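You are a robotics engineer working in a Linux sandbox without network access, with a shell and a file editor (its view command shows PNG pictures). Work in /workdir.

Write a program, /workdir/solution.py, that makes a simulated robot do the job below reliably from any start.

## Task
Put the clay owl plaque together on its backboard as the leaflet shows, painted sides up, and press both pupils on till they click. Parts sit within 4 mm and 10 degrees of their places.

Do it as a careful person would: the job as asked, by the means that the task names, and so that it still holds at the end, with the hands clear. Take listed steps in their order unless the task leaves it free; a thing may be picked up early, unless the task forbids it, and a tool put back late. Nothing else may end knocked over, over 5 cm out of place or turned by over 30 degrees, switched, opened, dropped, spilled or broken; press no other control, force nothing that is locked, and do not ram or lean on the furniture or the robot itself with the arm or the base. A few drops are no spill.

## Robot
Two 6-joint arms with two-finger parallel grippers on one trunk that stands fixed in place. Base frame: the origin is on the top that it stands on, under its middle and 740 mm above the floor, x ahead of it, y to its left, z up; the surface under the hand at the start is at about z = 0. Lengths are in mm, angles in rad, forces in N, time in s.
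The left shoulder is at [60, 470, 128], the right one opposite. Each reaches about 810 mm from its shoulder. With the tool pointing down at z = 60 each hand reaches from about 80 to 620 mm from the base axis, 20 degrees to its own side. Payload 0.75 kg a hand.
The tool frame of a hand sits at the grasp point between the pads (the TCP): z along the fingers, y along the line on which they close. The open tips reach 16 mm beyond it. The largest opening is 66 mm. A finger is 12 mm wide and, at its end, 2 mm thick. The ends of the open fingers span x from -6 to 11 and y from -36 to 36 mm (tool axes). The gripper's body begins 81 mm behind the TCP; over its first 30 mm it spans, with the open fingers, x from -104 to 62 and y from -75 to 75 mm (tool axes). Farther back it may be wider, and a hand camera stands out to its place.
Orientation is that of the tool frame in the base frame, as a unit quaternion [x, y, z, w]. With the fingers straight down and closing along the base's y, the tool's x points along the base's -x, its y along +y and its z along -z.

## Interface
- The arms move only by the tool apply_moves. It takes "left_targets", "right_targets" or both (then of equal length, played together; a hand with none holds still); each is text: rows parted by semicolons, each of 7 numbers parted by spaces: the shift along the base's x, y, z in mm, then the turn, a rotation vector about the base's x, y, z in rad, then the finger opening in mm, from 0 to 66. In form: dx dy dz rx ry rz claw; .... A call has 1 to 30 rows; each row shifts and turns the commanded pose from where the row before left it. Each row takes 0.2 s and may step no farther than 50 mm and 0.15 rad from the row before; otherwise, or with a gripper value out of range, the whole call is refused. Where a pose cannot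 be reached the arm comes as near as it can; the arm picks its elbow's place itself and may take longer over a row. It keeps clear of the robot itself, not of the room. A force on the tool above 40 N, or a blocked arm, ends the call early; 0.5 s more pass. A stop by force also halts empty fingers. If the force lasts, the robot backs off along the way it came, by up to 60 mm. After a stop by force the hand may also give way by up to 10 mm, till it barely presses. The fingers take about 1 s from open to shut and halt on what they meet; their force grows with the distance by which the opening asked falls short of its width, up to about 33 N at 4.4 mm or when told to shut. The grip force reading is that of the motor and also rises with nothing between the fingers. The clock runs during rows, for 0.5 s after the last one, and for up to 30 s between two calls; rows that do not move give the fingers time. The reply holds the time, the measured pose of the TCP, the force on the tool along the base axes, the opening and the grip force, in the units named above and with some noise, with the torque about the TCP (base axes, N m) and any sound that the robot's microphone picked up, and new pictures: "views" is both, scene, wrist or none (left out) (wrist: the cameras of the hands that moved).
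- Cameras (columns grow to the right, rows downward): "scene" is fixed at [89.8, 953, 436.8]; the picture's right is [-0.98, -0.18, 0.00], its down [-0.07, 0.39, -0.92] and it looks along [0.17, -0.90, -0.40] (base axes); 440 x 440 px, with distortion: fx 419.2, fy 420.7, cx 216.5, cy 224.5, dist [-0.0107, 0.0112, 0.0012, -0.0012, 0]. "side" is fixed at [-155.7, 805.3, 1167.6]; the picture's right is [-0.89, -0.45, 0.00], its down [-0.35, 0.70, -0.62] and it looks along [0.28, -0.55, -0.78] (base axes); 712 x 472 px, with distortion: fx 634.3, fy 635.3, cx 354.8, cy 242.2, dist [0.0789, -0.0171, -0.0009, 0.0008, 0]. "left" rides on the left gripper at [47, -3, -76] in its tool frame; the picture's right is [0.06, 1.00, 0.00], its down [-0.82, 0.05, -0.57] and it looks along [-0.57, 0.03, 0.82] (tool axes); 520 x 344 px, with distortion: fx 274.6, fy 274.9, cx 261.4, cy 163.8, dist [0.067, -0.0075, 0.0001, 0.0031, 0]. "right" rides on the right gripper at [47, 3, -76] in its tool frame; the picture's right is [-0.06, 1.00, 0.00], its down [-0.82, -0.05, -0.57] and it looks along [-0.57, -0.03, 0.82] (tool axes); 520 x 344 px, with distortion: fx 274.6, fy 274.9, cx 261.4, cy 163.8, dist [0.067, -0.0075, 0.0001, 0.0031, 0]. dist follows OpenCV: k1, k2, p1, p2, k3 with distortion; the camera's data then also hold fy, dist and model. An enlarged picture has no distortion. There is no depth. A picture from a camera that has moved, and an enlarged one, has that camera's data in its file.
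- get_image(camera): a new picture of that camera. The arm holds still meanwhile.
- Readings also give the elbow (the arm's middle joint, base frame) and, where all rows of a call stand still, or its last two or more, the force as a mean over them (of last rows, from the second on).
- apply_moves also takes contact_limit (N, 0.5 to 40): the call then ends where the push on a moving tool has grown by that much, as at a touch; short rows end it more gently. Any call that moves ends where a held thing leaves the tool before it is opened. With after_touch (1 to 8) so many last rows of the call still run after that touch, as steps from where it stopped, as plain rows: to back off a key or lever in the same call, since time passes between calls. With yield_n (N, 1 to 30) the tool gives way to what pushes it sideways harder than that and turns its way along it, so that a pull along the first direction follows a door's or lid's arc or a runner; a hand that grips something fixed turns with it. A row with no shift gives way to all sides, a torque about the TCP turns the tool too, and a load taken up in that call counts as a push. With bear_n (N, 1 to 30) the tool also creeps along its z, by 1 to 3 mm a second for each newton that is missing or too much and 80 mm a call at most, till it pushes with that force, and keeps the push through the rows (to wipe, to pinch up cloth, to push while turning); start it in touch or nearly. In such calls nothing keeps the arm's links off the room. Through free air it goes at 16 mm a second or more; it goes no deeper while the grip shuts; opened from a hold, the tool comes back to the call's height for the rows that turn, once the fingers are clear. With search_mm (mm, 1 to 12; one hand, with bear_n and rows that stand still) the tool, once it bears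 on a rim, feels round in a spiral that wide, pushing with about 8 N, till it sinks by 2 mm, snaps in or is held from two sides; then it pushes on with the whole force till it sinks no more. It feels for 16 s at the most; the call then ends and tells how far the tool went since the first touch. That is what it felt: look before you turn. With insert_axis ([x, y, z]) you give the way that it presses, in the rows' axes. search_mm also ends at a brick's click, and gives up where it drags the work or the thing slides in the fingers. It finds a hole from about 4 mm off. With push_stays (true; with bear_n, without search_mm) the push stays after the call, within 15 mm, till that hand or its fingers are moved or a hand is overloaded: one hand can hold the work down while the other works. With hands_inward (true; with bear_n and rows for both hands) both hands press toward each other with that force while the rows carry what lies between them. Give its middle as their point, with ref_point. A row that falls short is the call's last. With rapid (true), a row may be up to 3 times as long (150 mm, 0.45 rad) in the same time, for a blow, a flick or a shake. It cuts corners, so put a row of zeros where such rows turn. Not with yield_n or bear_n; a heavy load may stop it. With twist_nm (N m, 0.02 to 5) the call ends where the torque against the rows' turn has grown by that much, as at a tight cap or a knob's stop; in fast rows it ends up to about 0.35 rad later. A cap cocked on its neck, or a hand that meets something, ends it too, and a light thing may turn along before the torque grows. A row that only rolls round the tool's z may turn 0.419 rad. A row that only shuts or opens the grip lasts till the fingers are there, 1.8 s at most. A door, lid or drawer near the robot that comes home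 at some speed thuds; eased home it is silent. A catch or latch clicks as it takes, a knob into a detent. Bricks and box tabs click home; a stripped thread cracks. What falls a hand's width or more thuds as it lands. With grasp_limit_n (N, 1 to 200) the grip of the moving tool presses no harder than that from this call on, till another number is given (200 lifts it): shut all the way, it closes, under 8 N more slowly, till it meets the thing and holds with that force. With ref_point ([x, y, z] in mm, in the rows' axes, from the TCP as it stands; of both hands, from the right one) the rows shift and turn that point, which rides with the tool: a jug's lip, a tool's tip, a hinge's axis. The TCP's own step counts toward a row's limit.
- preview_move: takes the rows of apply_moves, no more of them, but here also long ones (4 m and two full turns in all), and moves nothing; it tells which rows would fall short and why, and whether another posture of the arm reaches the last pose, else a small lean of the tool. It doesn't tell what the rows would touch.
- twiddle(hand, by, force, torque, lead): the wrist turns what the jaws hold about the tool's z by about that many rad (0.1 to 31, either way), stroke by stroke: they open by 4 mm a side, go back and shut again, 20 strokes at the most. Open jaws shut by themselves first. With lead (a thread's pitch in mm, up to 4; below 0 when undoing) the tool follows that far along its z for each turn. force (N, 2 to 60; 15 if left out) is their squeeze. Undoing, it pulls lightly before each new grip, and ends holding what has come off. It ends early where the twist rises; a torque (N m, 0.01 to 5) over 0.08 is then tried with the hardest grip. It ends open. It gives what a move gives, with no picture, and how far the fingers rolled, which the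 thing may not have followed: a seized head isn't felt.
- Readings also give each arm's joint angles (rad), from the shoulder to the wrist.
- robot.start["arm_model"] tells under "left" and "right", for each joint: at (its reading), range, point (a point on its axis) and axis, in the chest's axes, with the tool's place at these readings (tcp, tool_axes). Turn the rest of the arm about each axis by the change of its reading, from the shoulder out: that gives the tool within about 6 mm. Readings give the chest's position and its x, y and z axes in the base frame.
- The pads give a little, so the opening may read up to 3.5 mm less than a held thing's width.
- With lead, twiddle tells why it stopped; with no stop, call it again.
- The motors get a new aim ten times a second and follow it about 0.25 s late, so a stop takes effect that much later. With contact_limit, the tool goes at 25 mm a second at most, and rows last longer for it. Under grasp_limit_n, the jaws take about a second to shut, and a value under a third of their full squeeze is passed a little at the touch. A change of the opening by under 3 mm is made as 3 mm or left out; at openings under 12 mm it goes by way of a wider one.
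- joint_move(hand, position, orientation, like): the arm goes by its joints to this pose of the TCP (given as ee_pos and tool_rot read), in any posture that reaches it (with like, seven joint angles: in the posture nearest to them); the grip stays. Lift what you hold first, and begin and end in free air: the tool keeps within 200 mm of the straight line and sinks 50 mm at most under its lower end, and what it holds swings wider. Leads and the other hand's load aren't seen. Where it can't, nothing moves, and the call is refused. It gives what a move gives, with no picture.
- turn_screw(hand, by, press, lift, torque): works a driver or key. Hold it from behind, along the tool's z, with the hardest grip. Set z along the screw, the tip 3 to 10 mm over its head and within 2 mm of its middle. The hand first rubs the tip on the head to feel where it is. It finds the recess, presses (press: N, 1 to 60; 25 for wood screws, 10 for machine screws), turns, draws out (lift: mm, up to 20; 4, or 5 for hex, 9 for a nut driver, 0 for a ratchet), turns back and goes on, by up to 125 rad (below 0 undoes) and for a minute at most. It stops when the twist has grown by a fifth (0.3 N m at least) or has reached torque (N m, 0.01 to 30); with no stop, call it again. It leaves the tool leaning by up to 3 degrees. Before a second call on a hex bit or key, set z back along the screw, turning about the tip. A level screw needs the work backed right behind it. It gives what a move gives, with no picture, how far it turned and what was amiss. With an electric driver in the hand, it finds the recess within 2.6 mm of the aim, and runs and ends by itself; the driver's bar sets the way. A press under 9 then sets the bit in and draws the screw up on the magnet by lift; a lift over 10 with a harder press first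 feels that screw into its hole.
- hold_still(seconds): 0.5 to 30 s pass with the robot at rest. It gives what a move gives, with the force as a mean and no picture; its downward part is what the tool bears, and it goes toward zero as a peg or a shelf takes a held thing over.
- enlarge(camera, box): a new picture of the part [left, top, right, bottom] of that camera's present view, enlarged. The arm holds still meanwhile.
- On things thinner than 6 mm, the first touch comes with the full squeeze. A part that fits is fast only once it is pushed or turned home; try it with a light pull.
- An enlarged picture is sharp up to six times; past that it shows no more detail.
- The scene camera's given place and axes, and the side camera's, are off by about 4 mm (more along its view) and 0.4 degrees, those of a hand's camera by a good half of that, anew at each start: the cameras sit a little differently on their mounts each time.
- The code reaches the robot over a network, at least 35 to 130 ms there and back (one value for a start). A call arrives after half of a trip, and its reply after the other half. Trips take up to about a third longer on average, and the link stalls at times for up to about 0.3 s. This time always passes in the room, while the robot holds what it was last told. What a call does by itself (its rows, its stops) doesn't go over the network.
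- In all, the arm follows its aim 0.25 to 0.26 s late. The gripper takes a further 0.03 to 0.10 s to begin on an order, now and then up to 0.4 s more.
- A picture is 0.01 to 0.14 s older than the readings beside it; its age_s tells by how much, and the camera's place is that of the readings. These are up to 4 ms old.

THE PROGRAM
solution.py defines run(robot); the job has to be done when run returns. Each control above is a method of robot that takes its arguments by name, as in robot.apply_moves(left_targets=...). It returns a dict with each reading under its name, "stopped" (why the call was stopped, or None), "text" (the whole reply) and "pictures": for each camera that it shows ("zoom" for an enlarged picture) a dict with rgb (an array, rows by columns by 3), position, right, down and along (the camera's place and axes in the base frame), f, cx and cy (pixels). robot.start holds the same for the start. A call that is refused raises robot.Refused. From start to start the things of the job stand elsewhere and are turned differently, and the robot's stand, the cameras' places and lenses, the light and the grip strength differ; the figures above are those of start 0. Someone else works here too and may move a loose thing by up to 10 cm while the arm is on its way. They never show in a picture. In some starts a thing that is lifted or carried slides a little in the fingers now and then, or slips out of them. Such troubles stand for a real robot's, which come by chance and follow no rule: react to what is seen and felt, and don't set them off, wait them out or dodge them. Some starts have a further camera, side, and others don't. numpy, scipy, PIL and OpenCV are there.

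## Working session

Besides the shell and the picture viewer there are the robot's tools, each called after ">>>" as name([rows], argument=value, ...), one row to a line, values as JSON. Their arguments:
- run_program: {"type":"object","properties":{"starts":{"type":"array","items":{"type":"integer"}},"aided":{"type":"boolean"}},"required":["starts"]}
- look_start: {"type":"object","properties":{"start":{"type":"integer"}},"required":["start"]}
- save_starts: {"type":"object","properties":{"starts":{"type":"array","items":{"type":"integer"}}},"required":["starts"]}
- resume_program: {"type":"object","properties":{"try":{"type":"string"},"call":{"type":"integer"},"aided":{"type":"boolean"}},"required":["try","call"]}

Start 0 reads:
time: 0.0
left_ee_pos: [340.8, 96.6, 211.6]
left_tool_rot: [0.001, 1.0, 0.006, -0.004]
left_contact_force: [0.4, 0.2, 0.1]
left_ft_torque: [0.02, 0.01, -0.01]
left_grip_width: 66.0
left_grasp_force: 0.1
left_joint angles: [0.927, 0.4, 0.0, 1.07, 0.0, 1.688, 0.923]
left_elbow: [162.9, 333.0, 381.1]
right_ee_pos: [381.8, -171.5, 212.8]
right_tool_rot: [0.0, 1.0, -0.004, -0.004]
right_contact_force: [0.3, 0.1, -0.8]
right_ft_torque: [-0.03, -0.01, 0.01]
right_grip_width: 66.0
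right_grasp_force: 0.1
right_joint angles: [0.749, 0.286, 0.0, 1.239, 0.0, 1.628, 0.747]
right_elbow: [164.0, -374.0, 399.3]
chest position: [0.1, -0.0, 128.0]
chest axes: [[1.0, -0.0002, 0.0], [0.0002, 1.0, 0.0], [0.0, 0.0, 1.0]]
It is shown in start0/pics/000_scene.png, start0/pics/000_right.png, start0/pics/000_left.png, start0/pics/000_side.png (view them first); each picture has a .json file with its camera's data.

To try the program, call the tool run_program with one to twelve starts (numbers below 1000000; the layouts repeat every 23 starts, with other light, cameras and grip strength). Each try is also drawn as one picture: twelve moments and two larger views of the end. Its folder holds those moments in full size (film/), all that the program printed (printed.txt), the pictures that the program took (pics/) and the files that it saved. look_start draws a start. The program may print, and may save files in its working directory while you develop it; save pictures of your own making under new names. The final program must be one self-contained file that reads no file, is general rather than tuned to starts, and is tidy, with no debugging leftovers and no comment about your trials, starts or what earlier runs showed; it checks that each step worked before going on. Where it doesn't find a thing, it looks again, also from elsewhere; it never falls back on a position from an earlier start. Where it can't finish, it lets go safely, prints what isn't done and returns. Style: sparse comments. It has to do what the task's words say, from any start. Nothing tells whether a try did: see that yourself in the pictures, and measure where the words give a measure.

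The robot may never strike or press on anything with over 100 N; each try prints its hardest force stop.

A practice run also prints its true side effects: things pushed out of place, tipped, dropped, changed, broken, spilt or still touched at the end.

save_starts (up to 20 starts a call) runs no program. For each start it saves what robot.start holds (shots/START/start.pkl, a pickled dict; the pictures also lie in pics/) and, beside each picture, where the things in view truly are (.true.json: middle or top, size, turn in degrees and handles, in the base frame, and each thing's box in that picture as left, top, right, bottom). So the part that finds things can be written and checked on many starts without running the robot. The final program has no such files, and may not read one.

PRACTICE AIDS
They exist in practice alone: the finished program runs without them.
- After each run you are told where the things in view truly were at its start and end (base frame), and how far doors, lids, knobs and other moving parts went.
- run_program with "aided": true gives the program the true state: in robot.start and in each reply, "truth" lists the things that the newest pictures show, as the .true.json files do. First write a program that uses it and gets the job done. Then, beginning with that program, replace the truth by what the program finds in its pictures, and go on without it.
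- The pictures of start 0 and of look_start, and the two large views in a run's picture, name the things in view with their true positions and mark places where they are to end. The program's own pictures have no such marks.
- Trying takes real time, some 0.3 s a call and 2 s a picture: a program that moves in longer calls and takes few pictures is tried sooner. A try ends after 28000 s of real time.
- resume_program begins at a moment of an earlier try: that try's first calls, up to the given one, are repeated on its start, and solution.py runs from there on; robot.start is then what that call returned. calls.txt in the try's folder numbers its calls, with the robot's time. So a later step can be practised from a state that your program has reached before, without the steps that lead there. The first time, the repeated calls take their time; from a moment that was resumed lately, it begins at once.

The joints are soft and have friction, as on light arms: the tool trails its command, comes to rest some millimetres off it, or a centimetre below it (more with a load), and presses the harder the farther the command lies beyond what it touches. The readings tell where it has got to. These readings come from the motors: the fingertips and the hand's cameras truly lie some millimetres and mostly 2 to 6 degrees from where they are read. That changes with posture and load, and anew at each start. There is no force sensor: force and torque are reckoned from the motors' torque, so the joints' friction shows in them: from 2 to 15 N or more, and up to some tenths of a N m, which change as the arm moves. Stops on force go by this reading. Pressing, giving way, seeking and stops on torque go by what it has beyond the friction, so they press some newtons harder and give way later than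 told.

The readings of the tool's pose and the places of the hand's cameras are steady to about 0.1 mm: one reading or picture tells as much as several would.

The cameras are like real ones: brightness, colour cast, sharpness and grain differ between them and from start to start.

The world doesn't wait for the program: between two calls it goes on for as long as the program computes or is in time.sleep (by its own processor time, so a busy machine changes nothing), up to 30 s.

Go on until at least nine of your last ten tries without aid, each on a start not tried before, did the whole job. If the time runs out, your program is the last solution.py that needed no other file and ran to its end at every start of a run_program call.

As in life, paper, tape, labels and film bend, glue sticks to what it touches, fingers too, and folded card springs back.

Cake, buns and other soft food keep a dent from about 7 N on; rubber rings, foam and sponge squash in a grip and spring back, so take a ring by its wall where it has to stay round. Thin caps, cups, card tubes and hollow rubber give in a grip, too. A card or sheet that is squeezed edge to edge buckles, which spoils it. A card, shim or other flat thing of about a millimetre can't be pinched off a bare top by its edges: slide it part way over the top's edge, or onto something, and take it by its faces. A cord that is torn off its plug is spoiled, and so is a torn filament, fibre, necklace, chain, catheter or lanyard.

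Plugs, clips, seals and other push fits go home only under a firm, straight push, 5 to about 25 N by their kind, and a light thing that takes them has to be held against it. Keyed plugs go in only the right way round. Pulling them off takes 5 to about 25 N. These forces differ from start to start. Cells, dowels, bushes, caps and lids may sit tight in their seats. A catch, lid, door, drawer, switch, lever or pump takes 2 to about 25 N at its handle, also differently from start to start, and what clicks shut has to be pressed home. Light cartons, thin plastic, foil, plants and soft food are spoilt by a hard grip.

```bash
cd /workdir; ls -laR . | head -50; for f in start0/pics/*.json; do echo $f; cat $f; echo; done; nproc; free -g; python3 --version; pip list 2>/dev/null
```

```text
.:
total 16
drwxr-xr-x  4 agent agent 4096 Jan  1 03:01 .
drwxr-xr-x 22 root  root  4096 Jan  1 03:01 ..
drwxr-xr-x  2 agent agent 4096 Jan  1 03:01 pics
drwxr-xr-x  3 agent agent 4096 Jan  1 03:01 start0

./pics:
total 8
drwxr-xr-x 2 agent agent 4096 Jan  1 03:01 .
drwxr-xr-x 4 agent agent 4096 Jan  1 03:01 ..

./start0:
total 12
drwxr-xr-x 3 agent agent 4096 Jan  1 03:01 .
drwxr-xr-x 4 agent agent 4096 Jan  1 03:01 ..
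drwxr-xr-x 2 agent agent 4096 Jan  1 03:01 pics

./start0/pics:
total 1200
drwxr-xr-x 2 agent agent   4096 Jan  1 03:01 .
drwxr-xr-x 3 agent agent   4096 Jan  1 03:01 ..
-rw-r--r-- 1 agent agent    270 Jan  1  1970 000_left.json
-rw-r--r-- 1 agent agent 270894 Jan  1  1970 000_left.png
-rw-r--r-- 1 agent agent    272 Jan  1  1970 000_right.json
-rw-r--r-- 1 agent agent 183476 Jan  1  1970 000_right.png
-rw-r--r-- 1 agent agent    272 Jan  1  1970 000_scene.json
-rw-r--r-- 1 agent agent 298976 Jan  1  1970 000_scene.png
-rw-r--r-- 1 agent agent    275 Jan  1  1970 000_side.json
-rw-r--r-- 1 agent agent 446319 Jan  1  1970 000_side.png
start0/pics/000_left.json
{"position": [294.0, 92.0, 287.2], "right": [-0.0569, 0.9983, 0.0118], "down": [0.821, 0.0401, 0.5695], "along": [0.5681, 0.0421, -0.8219], "f": 274.6, "cx": 261.4, "cy": 163.8, "fy": 274.9, "dist": [0.067, -0.0075, 0.0001, 0.0031, 0], "model": "radial", "age_s": 0.039}
start0/pics/000_right.json
{"position": [335.8, -168.0, 289.6], "right": [0.0616, 0.9981, -0.01], "down": [0.8203, -0.045, 0.5701], "along": [0.5686, -0.0432, -0.8215], "f": 274.6, "cx": 261.4, "cy": 163.8, "fy": 274.9, "dist": [0.067, -0.0075, 0.0001, 0.0031, 0], "model": "radial", "age_s": 0.026}
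start0/pics/000_scene.json
{"position": [89.8, 953.0, 436.8], "right": [-0.983, -0.1837, 0.0], "down": [-0.0737, 0.3943, -0.916], "along": [0.1683, -0.9004, -0.4012], "f": 419.2, "cx": 216.5, "cy": 224.5, "fy": 420.7, "dist": [-0.0107, 0.0112, 0.0012, -0.0012, 0], "model": "radial", "age_s": 0.096}
start0/pics/000_side.json
{"position": [-155.7, 805.3, 1167.6], "right": [-0.8924, -0.4513, 0.0], "down": [-0.3539, 0.6998, -0.6205], "along": [0.28, -0.5537, -0.7842], "f": 634.3, "cx": 354.8, "cy": 242.2, "fy": 635.3, "dist": [0.0789, -0.0171, -0.0009, 0.0008, 0], "model": "radial", "age_s": 0.093}
2
               total        used        free      shared  buff/cache   available
Mem:               3           0           3           0           0           3
Swap:              0           0           0
Python 3.13.15
```

View /workdir/start0/pics/000_scene.png

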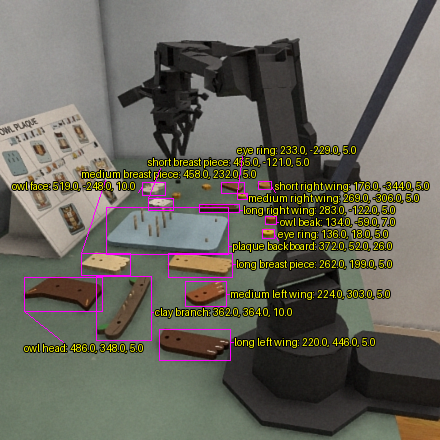

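View /workdir/start0/pics/000_right.png

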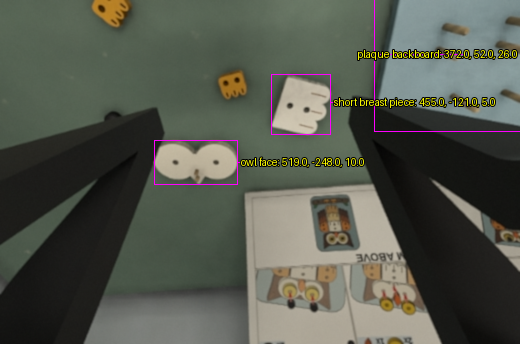

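View /workdir/start0/pics/000_left.png

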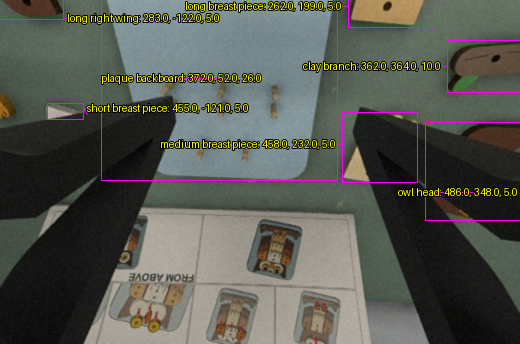

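View /workdir/start0/pics/000_side.png

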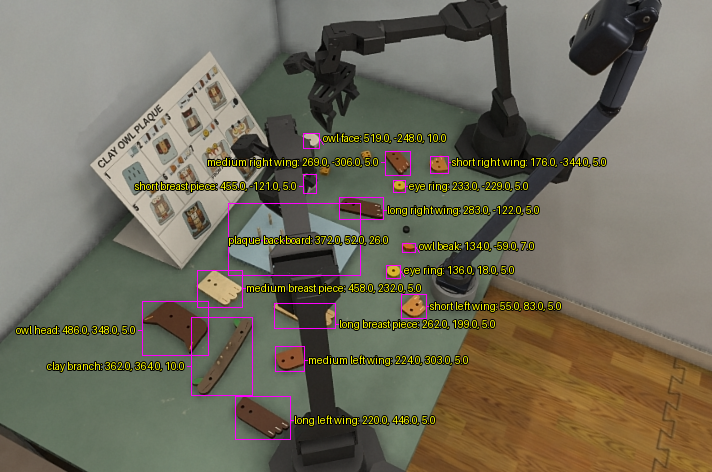

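>>> save_starts(starts=[0,1,2,3,4,5,6,7,8,9,10,11])

```text
shots/0: start.pkl, pics/000_scene.true.json, pics/000_right.true.json, pics/000_left.true.json, pics/000_side.true.json
shots/1: start.pkl, pics/000_scene.true.json, pics/000_right.true.json, pics/000_left.true.json, pics/000_side.true.json
shots/2: start.pkl, pics/000_scene.true.json, pics/000_right.true.json, pics/000_left.true.json, pics/000_side.true.json
shots/3: start.pkl, pics/000_scene.true.json, pics/000_right.true.json, pics/000_left.true.json, pics/000_side.true.json
shots/4: start.pkl, pics/000_scene.true.json, pics/000_right.true.json, pics/000_left.true.json, pics/000_side.true.json
shots/5: start.pkl, pics/000_scene.true.json, pics/000_right.true.json, pics/000_left.true.json, pics/000_side.true.json
shots/6: start.pkl, pics/000_scene.true.json, pics/000_right.true.json, pics/000_left.true.json, pics/000_side.true.json
shots/7: start.pkl, pics/000_scene.true.json, pics/000_right.true.json, pics/000_left.true.json, pics/000_side.true.json
shots/8: start.pkl, pics/000_scene.true.json, pics/000_right.true.json, pics/000_left.true.json, pics/000_side.true.json
shots/9: start.pkl, pics/000_scene.true.json, pics/000_right.true.json, pics/000_left.true.json, pics/000_side.true.json
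shots/10: start.pkl, pics/000_scene.true.json, pics/000_right.true.json, pics/000_left.true.json, pics/000_side.true.json
shots/11: start.pkl, pics/000_scene.true.json, pics/000_right.true.json, pics/000_left.true.json, pics/000_side.true.json
```

```bash
cd /workdir; ls -R | head -60; python3 -c "
import numpy, scipy, cv2, PIL
print(numpy.__version__, scipy.__version__, cv2.__version__, PIL.__version__)"; python3 -c "import matplotlib" ; python3 -c "import torch"; python3 -c "import sklearn"; which gcc g++ cc
```

```text
.:
pics
shots
start0

./pics:

./shots:
0
1
10
11
2
3
4
5
6
7
8
9

./shots/0:
pics
start.pkl

./shots/0/pics:
000_left.json
000_left.png
000_left.true.json
000_right.json
000_right.png
000_right.true.json
000_scene.json
000_scene.png
000_scene.true.json
000_side.json
000_side.png
000_side.true.json

./shots/1:
pics
start.pkl

./shots/1/pics:
000_left.json
000_left.png
000_left.true.json
000_right.json
000_right.png
000_right.true.json
000_scene.json
000_scene.png
000_scene.true.json
000_side.json
000_side.png
000_side.true.json

./shots/10:
pics
start.pkl
2.3.5 1.16.1 4.12.0 12.3.0Traceback (most recent call last):
  File "<string>", line 1, in <module>
    import matplotlib
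ModuleNotFoundError: No module named 'matplotlib'
Traceback (most recent call last):
  File "<string>", line 1, in <module>
    import torch
ModuleNotFoundError: No module named 'torch'
Traceback (most recent call last):
  File "<string>", line 1, in <module>
    import sklearn
ModuleNotFoundError: No module named 'sklearn'
which: no gcc in (/usr/local/sbin:/usr/local/bin:/usr/sbin:/usr/bin:/sbin:/bin)
which: no g++ in (/usr/local/sbin:/usr/local/bin:/usr/sbin:/usr/bin:/sbin:/bin)
which: no cc in (/usr/local/sbin:/usr/local/bin:/usr/sbin:/usr/bin:/sbin:/bin)
```

```bash
cd /workdir; cat shots/0/pics/000_side.true.json | python3 -m json.tool --compact | head -c 6000; echo; python3 -c "
import pickle,pprint
d=pickle.load(open('shots/0/start.pkl','rb'))
for k,v in d.items():
    if k=='pictures':
        for c,p in v.items(): print(c,{a:(b.shape if hasattr(b,'shape') and b.ndim>1 else b) for a,b in p.items()})
    else: print(k,':',v)
"
```

```text
{"time_s":0.0,"things":[{"name":"plaque backboard","centre":[372.0,52.0,26.0],"size":[194.0,264.0,51.0],"yaw":-90.0,"tilt":0,"foot_top_z":[0.0,51.0],"box":[228,203,360,275]},{"name":"long breast piece","centre":[262.0,199.0,5.0],"size":[56.0,129.0,10.0],"yaw":-94.0,"tilt":0,"foot_top_z":[0.0,10.0],"box":[274,303,335,328]},{"name":"medium breast piece","centre":[458.0,232.0,5.0],"size":[56.0,91.0,10.0],"yaw":-99.0,"tilt":0,"foot_top_z":[0.0,10.0],"box":[197,270,242,307]},{"name":"short breast piece","centre":[455.0,-121.0,5.0],"size":[55.0,52.0,10.0],"yaw":162.0,"tilt":0,"foot_top_z":[0.0,10.0],"box":[303,174,316,193]},{"name":"long left wing","centre":[220.0,446.0,5.0],"size":[40.0,110.0,10.0],"yaw":-95.0,"tilt":0,"foot_top_z":[0.0,10.0],"box":[235,396,290,439]},{"name":"medium left wing","centre":[224.0,303.0,5.0],"size":[40.0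,80.0,10.0],"yaw":-42.0,"tilt":0,"foot_top_z":[0.0,10.0],"box":[275,346,304,371]},{"name":"short left wing","centre":[55.0,83.0,5.0],"size":[40.0,51.0,10.0],"yaw":-17.0,"tilt":0,"foot_top_z":[0.0,10.0],"box":[401,294,426,318]},{"name":"long right wing","centre":[283.0,-122.0,5.0],"size":[40.0,110.0,10.0],"yaw":-80.0,"tilt":0,"foot_top_z":[0.0,10.0],"box":[339,197,383,219]},{"name":"medium right wing","centre":[269.0,-306.0,5.0],"size":[40.0,80.0,10.0],"yaw":-125.0,"tilt":0,"foot_top_z":[0.0,10.0],"box":[385,151,410,175]},{"name":"short right wing","centre":[176.0,-344.0,5.0],"size":[40.0,52.0,10.0],"yaw":36.0,"tilt":0,"foot_top_z":[0.0,10.0],"box":[430,156,448,173]},{"name":"owl head","centre":[486.0,348.0,5.0],"size":[134.0,72.0,10.0],"yaw":-7.0,"tilt":0,"foot_top_z":[0.0,10.0],"box":[142,301,208,355]},{"name":"owl face","centre":[519.0,-248.0,10.0],"size":[97.0,57.0,19.0],"yaw":86.0,"tilt":0,"foot_top_z":[0.0,19.0],"box":[303,133,319,148]},{"name":"owl beak","centre":[134.0,-59.0,7.0],"size":[16.0,30.0,13.0],"yaw":-81.0,"tilt":0,"foot_top_z":[0.0,13.0],"box":[402,243,415,252]},{"name":"eye ring","centre":[233.0,-229.0,5.0],"size":[30.0,30.0,10.0],"yaw":101.0,"tilt":0,"foot_top_z":[0.0,10.0],"box":[393,180,405,192]},{"name":"eye ring","centre":[136.0,18.0,5.0],"size":[30.0,30.0,10.0],"yaw":-76.0,"tilt":0,"foot_top_z":[0.0,10.0],"box":[386,265,400,278]},{"name":"clay branch","centre":[362.0,364.0,10.0],"size":[182.0,46.0,19.0],"yaw":-89.0,"tilt":0,"foot_top_z":[0.0,19.0],"box":[191,317,252,395]}]}

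stopped : None
text : time: 0.0
left_ee_pos: [340.8, 96.6, 211.6]
left_tool_rot: [0.001, 1.0, 0.006, -0.004]
left_contact_force: [0.4, 0.2, 0.1]
left_ft_torque: [0.02, 0.01, -0.01]
left_grip_width: 66.0
left_grasp_force: 0.1
left_joint angles: [0.927, 0.4, 0.0, 1.07, 0.0, 1.688, 0.923]
left_elbow: [162.9, 333.0, 381.1]
right_ee_pos: [381.8, -171.5, 212.8]
right_tool_rot: [0.0, 1.0, -0.004, -0.004]
right_contact_force: [0.3, 0.1, -0.8]
right_ft_torque: [-0.03, -0.01, 0.01]
right_grip_width: 66.0
right_grasp_force: 0.1
right_joint angles: [0.749, 0.286, 0.0, 1.239, 0.0, 1.628, 0.747]
right_elbow: [164.0, -374.0, 399.3]
chest position: [0.1, -0.0, 128.0]
chest axes: [[1.0, -0.0002, 0.0], [0.0002, 1.0, 0.0], [0.0, 0.0, 1.0]]
time : 0.0
left_ee_pos : [340.8, 96.6, 211.6]
left_tool_rot : [0.001, 1.0, 0.006, -0.004]
left_contact_force : [0.4, 0.2, 0.1]
left_ft_torque : [0.02, 0.01, -0.01]
left_grip_width : 66.0
left_grasp_force : 0.1
left_joint angles : [0.927, 0.4, 0.0, 1.07, 0.0, 1.688, 0.923]
left_elbow : [162.9, 333.0, 381.1]
right_ee_pos : [381.8, -171.5, 212.8]
right_tool_rot : [0.0, 1.0, -0.004, -0.004]
right_contact_force : [0.3, 0.1, -0.8]
right_ft_torque : [-0.03, -0.01, 0.01]
right_grip_width : 66.0
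right_grasp_force : 0.1
right_joint angles : [0.749, 0.286, 0.0, 1.239, 0.0, 1.628, 0.747]
right_elbow : [164.0, -374.0, 399.3]
chest position : [0.1, -0.0, 128.0]
chest axes : [[1.0, -0.0002, 0.0], [0.0002, 1.0, 0.0], [0.0, 0.0, 1.0]]
scene {'position': array([ 89.8, 953. , 436.8]), 'right': array([-0.983 , -0.1837,  0.    ]), 'down': array([-0.0737,  0.3943, -0.916 ]), 'along': array([ 0.1683, -0.9004, -0.4012]), 'f': 419.2, 'cx': 216.5, 'cy': 224.5, 'fy': 420.7, 'dist': array([-0.0107,  0.0112,  0.0012, -0.0012,  0.    ]), 'model': 'radial', 'age_s': 0.096, 'rgb': (440, 440, 3)}
right {'position': array([ 335.8, -168. ,  289.6]), 'right': array([ 0.0616,  0.9981, -0.01  ]), 'down': array([ 0.8203, -0.045 ,  0.5701]), 'along': array([ 0.5686, -0.0432, -0.8215]), 'f': 274.6, 'cx': 261.4, 'cy': 163.8, 'fy': 274.9, 'dist': array([ 0.067 , -0.0075,  0.0001,  0.0031,  0.    ]), 'model': 'radial', 'age_s': 0.026, 'rgb': (344, 520, 3)}
left {'position': array([294. ,  92. , 287.2]), 'right': array([-0.0569,  0.9983,  0.0118]), 'down': array([0.821 , 0.0401, 0.5695]), 'along': array([ 0.5681,  0.0421, -0.8219]), 'f': 274.6, 'cx': 261.4, 'cy': 163.8, 'fy': 274.9, 'dist': array([ 0.067 , -0.0075,  0.0001,  0.0031,  0.    ]), 'model': 'radial', 'age_s': 0.039, 'rgb': (344, 520, 3)}
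side {'position': array([-155.7,  805.3, 1167.6]), 'right': array([-0.8924, -0.4513,  0.    ]), 'down': array([-0.3539,  0.6998, -0.6205]), 'along': array([ 0.28  , -0.5537, -0.7842]), 'f': 634.3, 'cx': 354.8, 'cy': 242.2, 'fy': 635.3, 'dist': array([ 0.0789, -0.0171, -0.0009,  0.0008,  0.    ]), 'model': 'radial', 'age_s': 0.093, 'rgb': (472, 712, 3)}
arm_model : {'left': {'at': [0.92607, 0.40038, 0.0, 1.06989, 0.00035, 1.68686, 0.92415], 'range': [[-3.05433, 3.05433], [-1.81514, 1.22173], [0.0, 0.0], [0.03491, 3.10669], [-3.05433, 3.05433], [-1.8326, 2.19911], [-3.05433, 3.05433]], 'point': [[60.0, 470.0, -48.0], [60.0, 470.0, 0.0], [60.0, 470.0, 0.0], [163.2, 332.7, 253.1], [282.8, 173.7, 273.2], [342.6, 94.1, 283.2], [341.6, 95.4, 178.5]], 'axis': [[0.0, 0.0, -1.0], [0.7993, 0.601, 0.0], [0.0, 0.0, 0.0], [0.7993, 0.601, 0.0], [-0.5979, 0.7952, -0.1004], [0.7993, 0.6009, -0.0003], [0.0096, -0.0123, 0.9999]], 'slides': [False, False, False, False, False, False, False], 'tcp': [340.8, 96.6, 83.5], 'tool_axes': [[-1.0, 0.0012, 0.0088], [0.0013, 0.9999, 0.0123], [-0.0088, 0.0123, -0.9999]]}, 'right': {'at': [0.74805, 0.28588, 0.0, 1.23971, -0.00052, 1.62804, 0.74718], 'range': [[-3.05433, 3.05433], [-1.81514, 1.22173], [0.0, 0.0], [0.03491, 3.10669], [-3.05433, 3.05433], [-1.8326, 2.19911], [-3.05433, 3.05433]], 'point': [[60.0, -470.0, -48.0], [60.0, -470.0, 0.0], [60.0, -470.0, 0.0], [163.9, -373.6, 271.1], [310.4, -237.7, 280.1], [383.6, -169.7, 284.6], [382.7, -170.6, 179.8]], 'axis': [[0.0, 0.0, 1.0], [-0.6802, 0.733, 0.0], [0.0, 0.0, 0.0], [-0.6802, 0.733, 0.0], [0.7323, 0.6795, 0.045], [-0.6802, 0.7331, -0.0006], [-0.0086, -0.0087, -0.9999]], 'slides': [False, False, False, False, False, False, False], 'tcp': [382.0, -171.5, 84.8], 'tool_axes': [[-1.0, 0.0, 0.0078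], [-0.0001, 1.0, -0.0087], [-0.0078, -0.0087, -0.9999]]}}
```

>>> look_start(start=1)

```text
time: 0.0
left_ee_pos: [341.6, 93.8, 212.5]
left_tool_rot: [0.001, 1.0, 0.006, -0.003]
left_contact_force: [-0.4, 0.4, -0.5]
left_ft_torque: [-0.02, 0.0, -0.02]
left_grip_width: 66.0
left_grasp_force: 0.1
left_joint angles: [0.929, 0.412, 0.0, 1.051, 0.0, 1.695, 0.927]
left_elbow: [165.2, 330.0, 378.8]
right_ee_pos: [306.6, -178.2, 291.8]
right_tool_rot: [-0.001, 1.0, -0.004, -0.003]
right_contact_force: [0.2, -0.3, -0.9]
right_ft_torque: [0.03, 0.0, 0.02]
right_grip_width: 66.0
right_grasp_force: 0.1
right_joint angles: [0.869, 0.112, 0.0, 1.218, 0.0, 1.822, 0.867]
right_elbow: [120.1, -399.1, 420.1]
chest position: [-0.0, -0.0, 128.0]
chest axes: [[1.0, -0.0002, 0.0], [0.0002, 1.0, 0.0], [0.0, 0.0, 1.0]]
pictures: runs/002_start1/pics/000_scene.png, runs/002_start1/pics/000_right.png, runs/002_start1/pics/000_left.png, runs/002_start1/pics/000_side.png
```

View /workdir/runs/002_start1/pics/000_side.png

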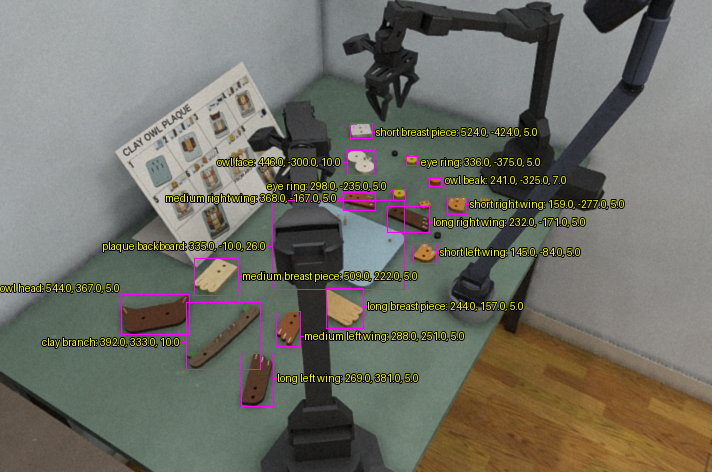

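```bash
cd /workdir; cat > solution.py <<'EOF'
import numpy as np, pickle
def run(robot):
    for k,v in robot.start.items():
        if k not in('pictures','text','arm_model'): print(k,v)
    print([m for m in dir(robot) if not m.startswith('__')])
    r=robot.enlarge(camera='side',box=[80,40,290,270]); print(r['text'])
    r=robot.enlarge(camera='side',box=[90,90,200,200])
    r=robot.enlarge(camera='side',box=[160,50,270,160])
    r=robot.enlarge(camera='left',box=[40,190,380,344])
    print({k:(v.shape if k=='rgb' else v) for k,v in r['pictures']['zoom'].items()})
    r=robot.apply_moves(left_targets='0 -10 20 0 0 0 66;0 -10 20 0 0 0 66;0 -10 20 0 0 0 66; 0 -10 20 0 0 0 66',views='wrist')
    print(r['text'])
    rows=';'.join(['0 0 0 0 -0.1 0 66']*4)
    r=robot.apply_moves(left_targets=rows,views='wrist')
    print(r['text'])
    r=robot.enlarge(camera='left',box=[130,50,390,222])
    r=robot.enlarge(camera='left',box=[130,150,390,322])
EOF
```

```text
(no output)
```

>>> run_program(starts=[0], aided=true)

```text
start 0: the program ran to its end; ended at 4 s after 8 calls; force stops 0; side effects: none; picture: runs/003_start0/film.png
truly, at the start (base frame, mm): plaque backboard middle [372.0, 52.0, 26.0], turned -90.0 degrees; long breast piece middle [262.0, 199.0, 5.0], turned -94.0 degrees; medium breast piece middle [458.0, 232.0, 5.0], turned -99.0 degrees; short breast piece middle [455.0, -121.0, 5.0], turned 162.0 degrees; long left wing middle [220.0, 446.0, 5.0], turned -95.0 degrees; medium left wing middle [224.0, 303.0, 5.0], turned -42.0 degrees; short left wing middle [55.0, 83.0, 5.0], turned -17.0 degrees; long right wing middle [283.0, -122.0, 5.0], turned -80.0 degrees; medium right wing middle [269.0, -306.0, 5.0], turned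 -125.0 degrees; short right wing middle [176.0, -344.0, 5.0], turned 36.0 degrees; owl head middle [486.0, 348.0, 5.0], turned -7.0 degrees; owl face middle [519.0, -248.0, 10.0], turned 86.0 degrees; owl beak middle [134.0, -59.0, 7.0], turned -81.0 degrees; eye ring middle [233.0, -229.0, 5.0], turned 101.0 degrees; eye ring middle [136.0, 18.0, 5.0], turned -76.0 degrees; clay branch middle [362.0, 364.0, 10.0], turned -89.0 degrees
truly, at the end (base frame, mm): plaque backboard middle [372.0, 52.0, 26.0], turned -90.0 degrees; long breast piece middle [262.0, 199.0, 5.0], turned -94.0 degrees; medium breast piece middle [458.0, 232.0, 5.0], turned -99.0 degrees; short breast piece middle [455.0, -121.0, 5.0], turned 162.0 degrees; long left wing middle [220.0, 446.0, 5.0], turned -95.0 degrees; medium left wing middle [224.0, 303.0, 5.0], turned -42.0 degrees; short left wing middle [55.0, 83.0, 5.0], turned -17.0 degrees; long right wing middle [283.0, -122.0, 5.0], turned -80.0 degrees; medium right wing middle [269.0, -306.0, 5.0], turned -125.0 degrees; short right wing middle [176.0, -344.0, 5.0], turned 36.0 degrees; owl head middle [486.0, 348.0, 5.0], turned -7.0 degrees; owl face middle [519.0, -248.0, 10.0], turned 86.0 degrees; owl beak middle [134.0, -59.0, 7.0], turned -81.0 degrees; eye ring middle [233.0, -229.0, 5.0], turned 101.0 degrees; eye ring middle [136.0, 18.0, 5.0], turned -76.0 degrees; clay branch middle [362.0, 364.0, 10.0], turned -89.0 degrees
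, 30.0, 13.0], 'yaw': -81.0, 'tilt': 0, 'foot_top_z': [0.0, 13.0]}, {'name': 'eye ring', 'centre': [233.0, -229.0, 5.0], 'size': [30.0, 30.0, 10.0], 'yaw': 101.0, 'tilt': 0, 'foot_top_z': [0.0, 10.0]}, {'name': 'eye ring', 'centre': [136.0, 18.0, 5.0], 'size': [30.0, 30.0, 10.0], 'yaw': -76.0, 'tilt': 0, 'foot_top_z': [0.0, 10.0]}, {'name': 'clay branch', 'centre': [362.0, 364.0, 10.0], 'size': [182.0, 46.0, 19.0], 'yaw': -89.0, 'tilt': 0, 'foot_top_z': [0.0, 19.0]}]
['Refused', '_answer', '_n', 'start']
2.08 times; it has an f, cx and cy of its own
{'position': array([293.7,  92.5, 287.4]), 'right': array([-0.057 ,  0.9983,  0.0141]), 'down': array([0.8217, 0.0389, 0.5686]), 'along': array([ 0.5671,  0.0441, -0.8225]), 'f': 431.0, 'cx': 336.8, 'cy': 68.6, 'age_s': 0.035, 'rgb': (347, 520, 3)}
time: 1.8
left_ee_pos: [341.5, 64.7, 279.6]
left_tool_rot: [0.0, 1.0, -0.001, 0.001]
left_contact_force: [-4.0, 7.3, -2.1]
left_ft_torque: [-0.27, -0.21, -0.04]
left_grip_width: 66.0
left_grasp_force: 0.0
left_joint angles: [0.963, 0.717, 0.0, 0.272, 0.0, 2.149, 0.962]
left_elbow: [198.0, 270.9, 314.9]
left hand out of reach, approached as far as the arm can: row 4 (row 4: joint 5 at its end (1 is at the shoulder); short by 19.0 mm and 0.0 rad)
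right_ee_pos: [381.9, -171.4, 213.0]
right_tool_rot: [0.0, 1.0, -0.004, -0.004]
right_contact_force: [-3.5, -3.9, -4.1]
right_ft_torque: [0.26, -0.16, 0.02]
right_grip_width: 66.0
right_grasp_force: 0.0
right_joint angles: [0.749, 0.286, 0.0, 1.239, -0.002, 1.628, 0.747]
right_elbow: [164.0, -374.0, 399.3]
left joints allow a turn about the tool's z of: [4.014, -2.094]
chest position: [0.1, -0.0, 128.0]
chest axes: [[1.0, 0.0, 0.0], [0.0, 1.0, 0.0], [0.0, 0.0, 1.0]]
time: 3.4
left_ee_pos: [341.5, 61.6, 263.7]
left_tool_rot: [0.007, 0.982, 0.015, 0.19]
left_contact_force: [9.5, -17.3, 6.7]
left_ft_torque: [0.21, 0.22, 0.04]
left_grip_width: 66.0
left_grasp_force: 0.1
left_joint angles: [1.107, 0.396, 0.0, 0.949, -0.353, 1.641, 1.04]
left_elbow: [135.8, 317.2, 382.0]
right_ee_pos: [382.0, -171.4, 213.2]
right_tool_rot: [0.0, 1.0, -0.004, -0.004]
right_contact_force: [-3.0, -3.8, -3.2]
right_ft_torque: [0.28, -0.13, 0.03]
right_grip_width: 66.0
right_grasp_force: 0.0
right_joint angles: [0.749, 0.286, 0.0, 1.239, -0.002, 1.628, 0.747]
right_elbow: [164.0, -374.0, 399.3]
left joints allow a turn about the tool's z of: [4.014, -1.92]
chest position: [0.1, -0.0, 128.0]
chest axes: [[1.0, 0.0, 0.0], [0.0, 1.0, 0.0], [0.0, 0.0, 1.0]]
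```

```bash
cd /workdir; ls runs/003_start0 runs/003_start0/pics runs/003_start0/film; cat runs/003_start0/calls.txt; head -c 5000 runs/003_start0/printed.txt
```

```text
runs/003_start0:
calls.txt
film
film.png
pics
printed.txt
solution.py

runs/003_start0/film:
00_0s.png
01_0s.png
02_0s.png
03_0s.png
04_0s.png
05_0s.png
06_4s.png
07_4s.png
08_4s.png
09_4s.png
10_4s.png
11_4s.png

runs/003_start0/pics:
000_left.json
000_left.png
000_right.json
000_right.png
000_scene.json
000_scene.png
000_side.json
000_side.png
001_zoom.json
001_zoom.png
002_zoom.json
002_zoom.png
003_zoom.json
003_zoom.png
004_zoom.json
004_zoom.png
005_left.json
005_left.png
006_left.json
006_left.png
007_zoom.json
007_zoom.png
008_zoom.json
008_zoom.png
1 0.1 s enlarge
2 0.2 s enlarge
3 0.3 s enlarge
4 0.4 s enlarge
5 1.8 s apply_moves
6 3.4 s apply_moves
7 3.5 s enlarge
8 3.6 s enlarge
stopped None
time 0.0
left_ee_pos [340.8, 96.6, 211.6]
left_tool_rot [0.001, 1.0, 0.006, -0.004]
left_contact_force [0.4, 0.2, 0.1]
left_ft_torque [0.02, 0.01, -0.01]
left_grip_width 66.0
left_grasp_force 0.1
left_joint angles [0.927, 0.4, 0.0, 1.07, 0.0, 1.688, 0.923]
left_elbow [162.9, 333.0, 381.1]
right_ee_pos [381.8, -171.5, 212.8]
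right_tool_rot [0.0, 1.0, -0.004, -0.004]
right_contact_force [0.3, 0.1, -0.8]
right_ft_torque [-0.03, -0.01, 0.01]
right_grip_width 66.0
right_grasp_force 0.1
right_joint angles [0.749, 0.286, 0.0, 1.239, 0.0, 1.628, 0.747]
right_elbow [164.0, -374.0, 399.3]
chest position [0.1, -0.0, 128.0]
chest axes [[1.0, -0.0002, 0.0], [0.0002, 1.0, 0.0], [0.0, 0.0, 1.0]]
truth [{'name': 'plaque backboard', 'centre': [372.0, 52.0, 26.0], 'size': [194.0, 264.0, 51.0], 'yaw': -90.0, 'tilt': 0, 'foot_top_z': [0.0, 51.0]}, {'name': 'long breast piece', 'centre': [262.0, 199.0, 5.0], 'size': [56.0, 129.0, 10.0], 'yaw': -94.0, 'tilt': 0, 'foot_top_z': [0.0, 10.0]}, {'name': 'medium breast piece', 'centre': [458.0, 232.0, 5.0], 'size': [56.0, 91.0, 10.0], 'yaw': -99.0, 'tilt': 0, 'foot_top_z': [0.0, 10.0]}, {'name': 'short breast piece', 'centre': [455.0, -121.0, 5.0], 'size': [55.0, 52.0, 10.0], 'yaw': 162.0, 'tilt': 0, 'foot_top_z': [0.0, 10.0]}, {'name': 'long left wing', 'centre': [220.0, 446.0, 5.0], 'size': [40.0, 110.0, 10.0], 'yaw': -95.0, 'tilt': 0, 'foot_top_z': [0.0, 10.0]}, {'name': 'medium left wing', 'centre': [224.0, 303.0, 5.0], 'size': [40.0, 80.0, 10.0], 'yaw': -42.0, 'tilt': 0, 'foot_top_z': [0.0, 10.0]}, {'name': 'short left wing', 'centre': [55.0, 83.0, 5.0], 'size': [40.0, 51.0, 10.0], 'yaw': -17.0, 'tilt': 0, 'foot_top_z': [0.0, 10.0]}, {'name': 'long right wing', 'centre': [283.0, -122.0, 5.0], 'size': [40.0, 110.0, 10.0], 'yaw': -80.0, 'tilt': 0, 'foot_top_z': [0.0, 10.0]}, {'name': 'medium right wing', 'centre': [269.0, -306.0, 5.0], 'size': [40.0, 80.0, 10.0], 'yaw': -125.0, 'tilt': 0, 'foot_top_z': [0.0, 10.0]}, {'name': 'short right wing', 'centre': [176.0, -344.0, 5.0], 'size': [40.0, 52.0, 10.0], 'yaw': 36.0, 'tilt': 0, 'foot_top_z': [0.0, 10.0]}, {'name': 'owl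 head', 'centre': [486.0, 348.0, 5.0], 'size': [134.0, 72.0, 10.0], 'yaw': -7.0, 'tilt': 0, 'foot_top_z': [0.0, 10.0]}, {'name': 'owl face', 'centre': [519.0, -248.0, 10.0], 'size': [97.0, 57.0, 19.0], 'yaw': 86.0, 'tilt': 0, 'foot_top_z': [0.0, 19.0]}, {'name': 'owl beak', 'centre': [134.0, -59.0, 7.0], 'size': [16.0, 30.0, 13.0], 'yaw': -81.0, 'tilt': 0, 'foot_top_z': [0.0, 13.0]}, {'name': 'eye ring', 'centre': [233.0, -229.0, 5.0], 'size': [30.0, 30.0, 10.0], 'yaw': 101.0, 'tilt': 0, 'foot_top_z': [0.0, 10.0]}, {'name': 'eye ring', 'centre': [136.0, 18.0, 5.0], 'size': [30.0, 30.0, 10.0], 'yaw': -76.0, 'tilt': 0, 'foot_top_z': [0.0, 10.0]}, {'name': 'clay branch', 'centre': [362.0, 364.0, 10.0], 'size': [182.0, 46.0, 19.0], 'yaw': -89.0, 'tilt': 0, 'foot_top_z': [0.0, 19.0]}]
['Refused', '_answer', '_n', 'start']
2.08 times; it has an f, cx and cy of its own
{'position': array([293.7,  92.5, 287.4]), 'right': array([-0.057 ,  0.9983,  0.0141]), 'down': array([0.8217, 0.0389, 0.5686]), 'along': array([ 0.5671,  0.0441, -0.8225]), 'f': 431.0, 'cx': 336.8, 'cy': 68.6, 'age_s': 0.035, 'rgb': (347, 520, 3)}
time: 1.8
left_ee_pos: [341.5, 64.7, 279.6]
left_tool_rot: [0.0, 1.0, -0.001, 0.001]
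left_contact_force: [-4.0, 7.3, -2.1]
left_ft_torque: [-0.27, -0.21, -0.04]
left_grip_width: 66.0
left_grasp_force: 0.0
left_joint angles: [0.963, 0.717, 0.0, 0.272, 0.0, 2.149, 0.962]
left_elbow: [198.0, 270.9, 314.9]
left hand out of reach, approached as far as the arm can: row 4 (row 4: joint 5 at its end (1 is at the shoulder); short by 19.0 mm and 0.0 rad)
right_ee_pos: [381.9, -171.4, 213.0]
right_tool_rot: [0.0, 1.0, -0.004, -0.004]
right_contact_force: [-3.5, -3.9, -4.1]
right_ft_torque: [0.26, -0.16, 0.02]
right_grip_width: 66.0
right_grasp_force: 0.0
right_joint angles: [0.749, 0.286, 0.0, 1.239, -0.002, 1.628, 0.747]
right_elbow: [164.0, -374.0, 399.3]
left joints allow a turn about the tool's z of: [4.014, -2.094]
chest position: [0.1, -0.0, 128.0]
chest axes: [[1.0, 0.0, 0.0], [0.0, 1.0, 0.0], [0.0, 0.0, 1.0]]
time: 3.4
left_ee_pos: [341.5, 61.6, 263.7]
left_tool_rot: [0.007, 0.982, 0.015, 0.19]
left_contact_force: [9.5, -17.3, 6.7]
left_ft_torque: [0.21, 0.22, 0.04]
left_grip_width: 66.0
left_grasp_force: 0.1
left_joint angles: [1.107, 0.396, 0.0, 0.949, -0.353, 1.641, 1.04]
left_elbow: [135.8, 317.2, 382.0]
right_ee_pos: [382.0, -171.4, 213.2]
right_tool_rot: [0.0, 1.0, -0.004, -0.004]
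right_contact_force: [-3.0, -3.8, -3.2]
right_ft_torque: [0.28, -0.13, 0.03]
right_grip_width: 66.0
right_grasp_force: 0.0
right_joint angles: [0.749, 0.286, 0.0, 1.239, -0.002, 1.628, 0.747]
right_elbow: [164.0, -374.0, 399.3]
left joints allow a turn about the tool's z of: [4.014, -1.92]
chest position: [0.1, -0.0, 128.0]
chest axes: [[1.0, 0.0, 0.0], [0.0, 1.0, 0.0], [0.0, 0.0, 1.0]]
```

View /workdir/runs/003_start0/film.png

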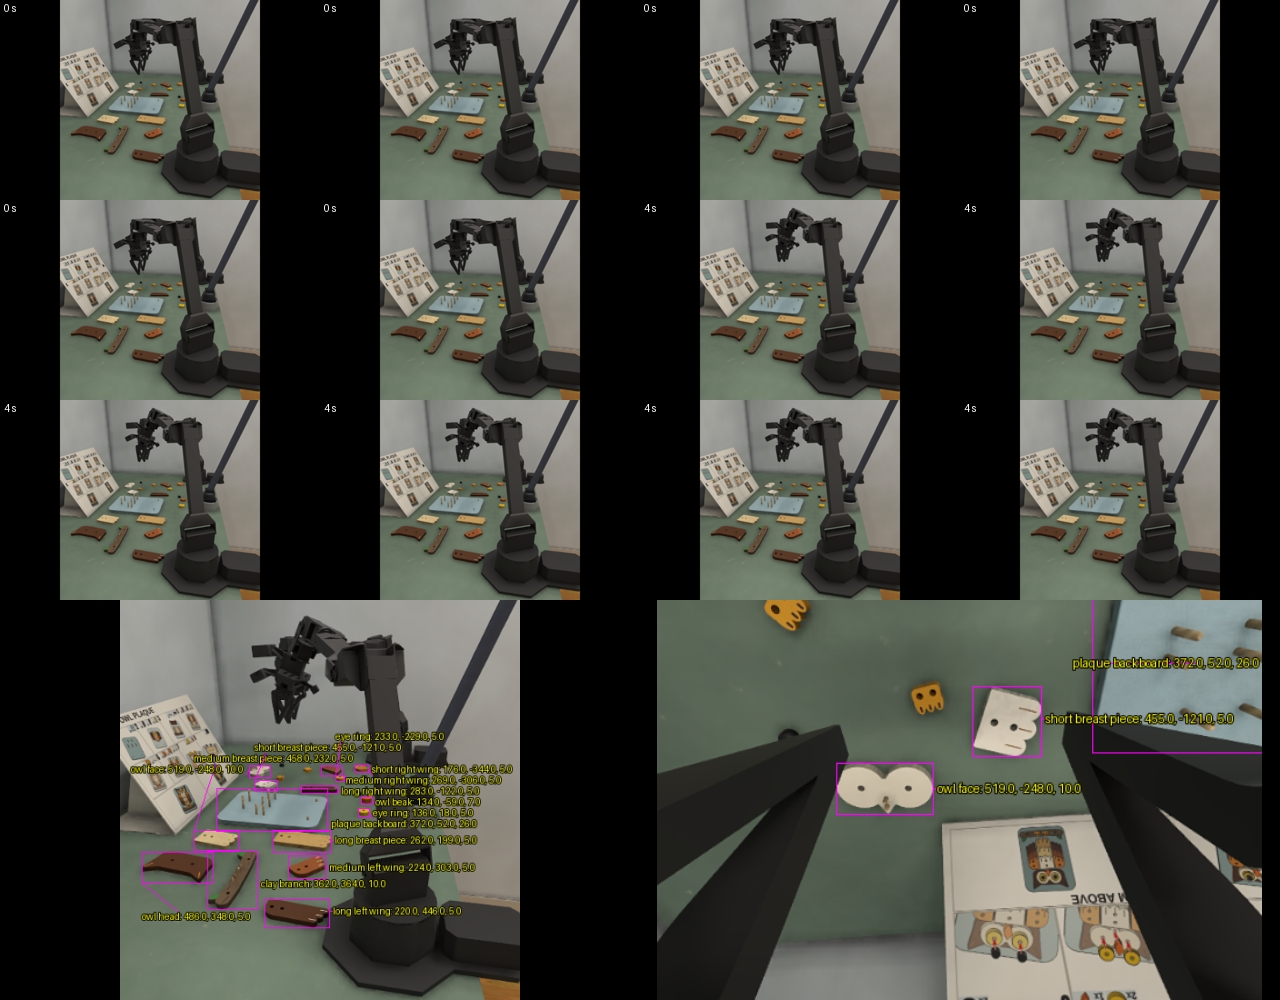

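View /workdir/runs/003_start0/pics/001_zoom.png

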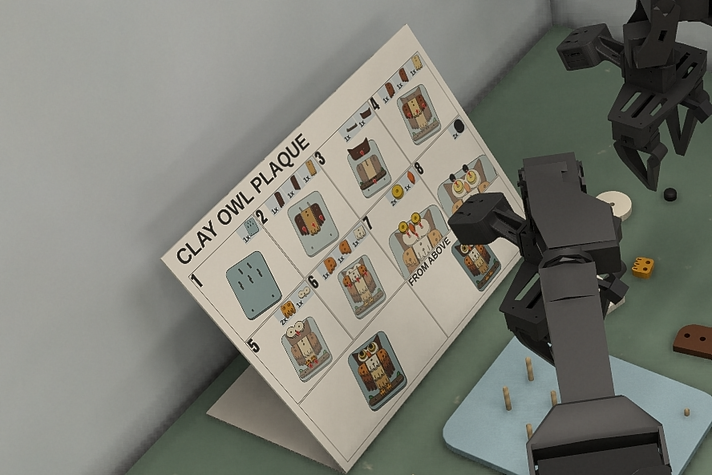

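View /workdir/runs/003_start0/pics/006_left.png

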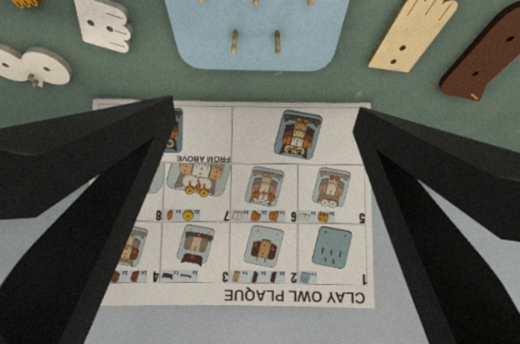

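View /workdir/runs/003_start0/pics/007_zoom.png

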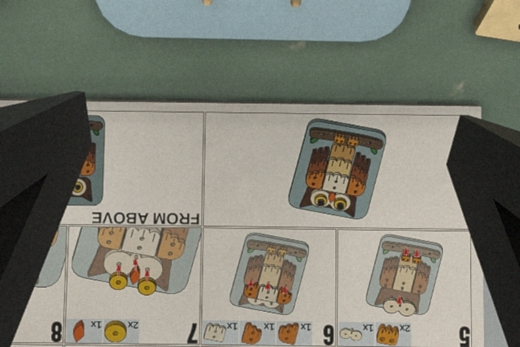

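```bash
cd /workdir; cat > solution.py <<'EOF'
import numpy as np, pickle
def run(robot):
    r=robot.apply_moves(left_targets='0 -10 20 0 0 0 66;0 -10 20 0 0 0 66;0 -10 20 0 0 0 66; 0 -10 20 0 0 0 66')
    rows=';'.join(['0 0 0 0 -0.1 0 66']*4)
    r=robot.apply_moves(left_targets=rows,views='wrist')
    for box in ([290,222,380,285],[222,222,312,285],[155,222,245,285],[290,162,380,225],[222,162,312,225],[155,162,245,225],[255,103,345,166]):
        robot.enlarge(camera='left',box=box)
    r=robot.apply_moves(left_targets='0 0 -10 0 0 -0.12 66;0 0 -10 0 0 -0.12 66;0 -10 -10 0 0 -0.1 66; 0 -10 -10 0 0 -0.1 66',views='wrist')
EOF
```

```text
(no output)
```

>>> run_program(starts=[0])

```text
start 0: the program ran to its end; ended at 5 s after 10 calls; force stops 0; side effects: none; picture: runs/004_start0/film.png
truly, at the start (base frame, mm): plaque backboard middle [372.0, 52.0, 26.0], turned -90.0 degrees; long breast piece middle [262.0, 199.0, 5.0], turned -94.0 degrees; medium breast piece middle [458.0, 232.0, 5.0], turned -99.0 degrees; short breast piece middle [455.0, -121.0, 5.0], turned 162.0 degrees; long left wing middle [220.0, 446.0, 5.0], turned -95.0 degrees; medium left wing middle [224.0, 303.0, 5.0], turned -42.0 degrees; short left wing middle [55.0, 83.0, 5.0], turned -17.0 degrees; long right wing middle [283.0, -122.0, 5.0], turned -80.0 degrees; medium right wing middle [269.0, -306.0, 5.0], turned -125.0 degrees; short right wing middle [176.0, -344.0, 5.0], turned 36.0 degrees; owl head middle [486.0, 348.0, 5.0], turned -7.0 degrees; owl face middle [519.0, -248.0, 10.0], turned 86.0 degrees; owl beak middle [134.0, -59.0, 7.0], turned -81.0 degrees; eye ring middle [233.0, -229.0, 5.0], turned 101.0 degrees; eye ring middle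 [136.0, 18.0, 5.0], turned -76.0 degrees; clay branch middle [362.0, 364.0, 10.0], turned -89.0 degrees
truly, at the end (base frame, mm): plaque backboard middle [372.0, 52.0, 26.0], turned -90.0 degrees; long breast piece middle [262.0, 199.0, 5.0], turned -94.0 degrees; medium breast piece middle [458.0, 232.0, 5.0], turned -99.0 degrees; short breast piece middle [455.0, -121.0, 5.0], turned 162.0 degrees; long left wing middle [220.0, 446.0, 5.0], turned -95.0 degrees; medium left wing middle [224.0, 303.0, 5.0], turned -42.0 degrees; short left wing middle [55.0, 83.0, 5.0], turned -17.0 degrees; long right wing middle [283.0, -122.0, 5.0], turned -80.0 degrees; medium right wing middle [269.0, -306.0, 5.0], turned -125.0 degrees; short right wing middle [176.0, -344.0, 5.0], turned 36.0 degrees; owl head middle [486.0, 348.0, 5.0], turned -7.0 degrees; owl face middle [519.0, -248.0, 10.0], turned 86.0 degrees; owl beak middle [134.0, -59.0, 7.0], turned -81.0 degrees; eye ring middle [233.0, -229.0, 5.0], turned 101.0 degrees; eye ring middle [136.0, 18.0, 5.0], turned -76.0 degrees; clay branch middle [362.0, 364.0, 10.0], turned -89.0 degrees
```

```bash
cd /workdir; ls runs/004_start0/pics; mkdir -p tmp; cat > mont.py <<'EOF'
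import sys, numpy as np
from PIL import Image, ImageDraw
def mont(files,out,cols=3,rot=0,scale=1.0,label=True):
    ims=[(Image.open(f).convert('RGB') if isinstance(f,str) else Image.fromarray(f)) for f in files]
    if rot: ims=[i.rotate(rot,expand=True) for i in ims]
    if scale!=1: ims=[i.resize((int(i.width*scale),int(i.height*scale)),Image.LANCZOS) for i in ims]
    w=max(i.width for i in ims);h=max(i.height for i in ims)
    rows=(len(ims)+cols-1)//cols
    M=Image.new('RGB',(w*cols,h*rows))
    for k,i in enumerate(ims):
        M.paste(i,((k%cols)*w,(k//cols)*h))
        if label and isinstance(files[k],str): ImageDraw.Draw(M).text(((k%cols)*w+3,(k//cols)*h+2),files[k].split('/')[-1][:-4],fill=(255,0,255))
    M.save(out)
if __name__=='__main__':
    mont(sys.argv[5:],sys.argv[1],int(sys.argv[2]),int(sys.argv[3]),float(sys.argv[4]))
EOF
python3 mont.py tmp/a.png 3 180 1 runs/004_start0/pics/00[2-7]_zoom.png;  python3 mont.py tmp/b.png 2 180 1.5 runs/004_start0/pics/008_zoom.png runs/004_start0/pics/009_left.png
```

```text
000_left.json
000_left.png
000_right.json
000_right.png
000_scene.json
000_scene.png
000_side.json
000_side.png
002_left.json
002_left.png
003_zoom.json
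003_zoom.png
004_zoom.json
004_zoom.png
005_zoom.json
005_zoom.png
006_zoom.json
006_zoom.png
007_zoom.json
007_zoom.png
008_zoom.json
008_zoom.png
009_zoom.json
009_zoom.png
010_left.json
010_left.pngTraceback (most recent call last):
  File "/workdir/mont.py", line 15, in <module>
    mont(sys.argv[5:],sys.argv[1],int(sys.argv[2]),int(sys.argv[3]),float(sys.argv[4]))
    ~~~~^^^^^^^^^^^^^^^^^^^^^^^^^^^^^^^^^^^^^^^^^^^^^^^^^^^^^^^^^^^^^^^^^^^^^^^^^^^^^^^
  File "/workdir/mont.py", line 4, in mont
    ims=[(Image.open(f).convert('RGB') if isinstance(f,str) else Image.fromarray(f)) for f in files]
          ~~~~~~~~~~^^^
    fp = builtins.open(filename, "rb")
FileNotFoundError: [Errno 2] No such file or directory: 'runs/004_start0/pics/009_left.png'
```

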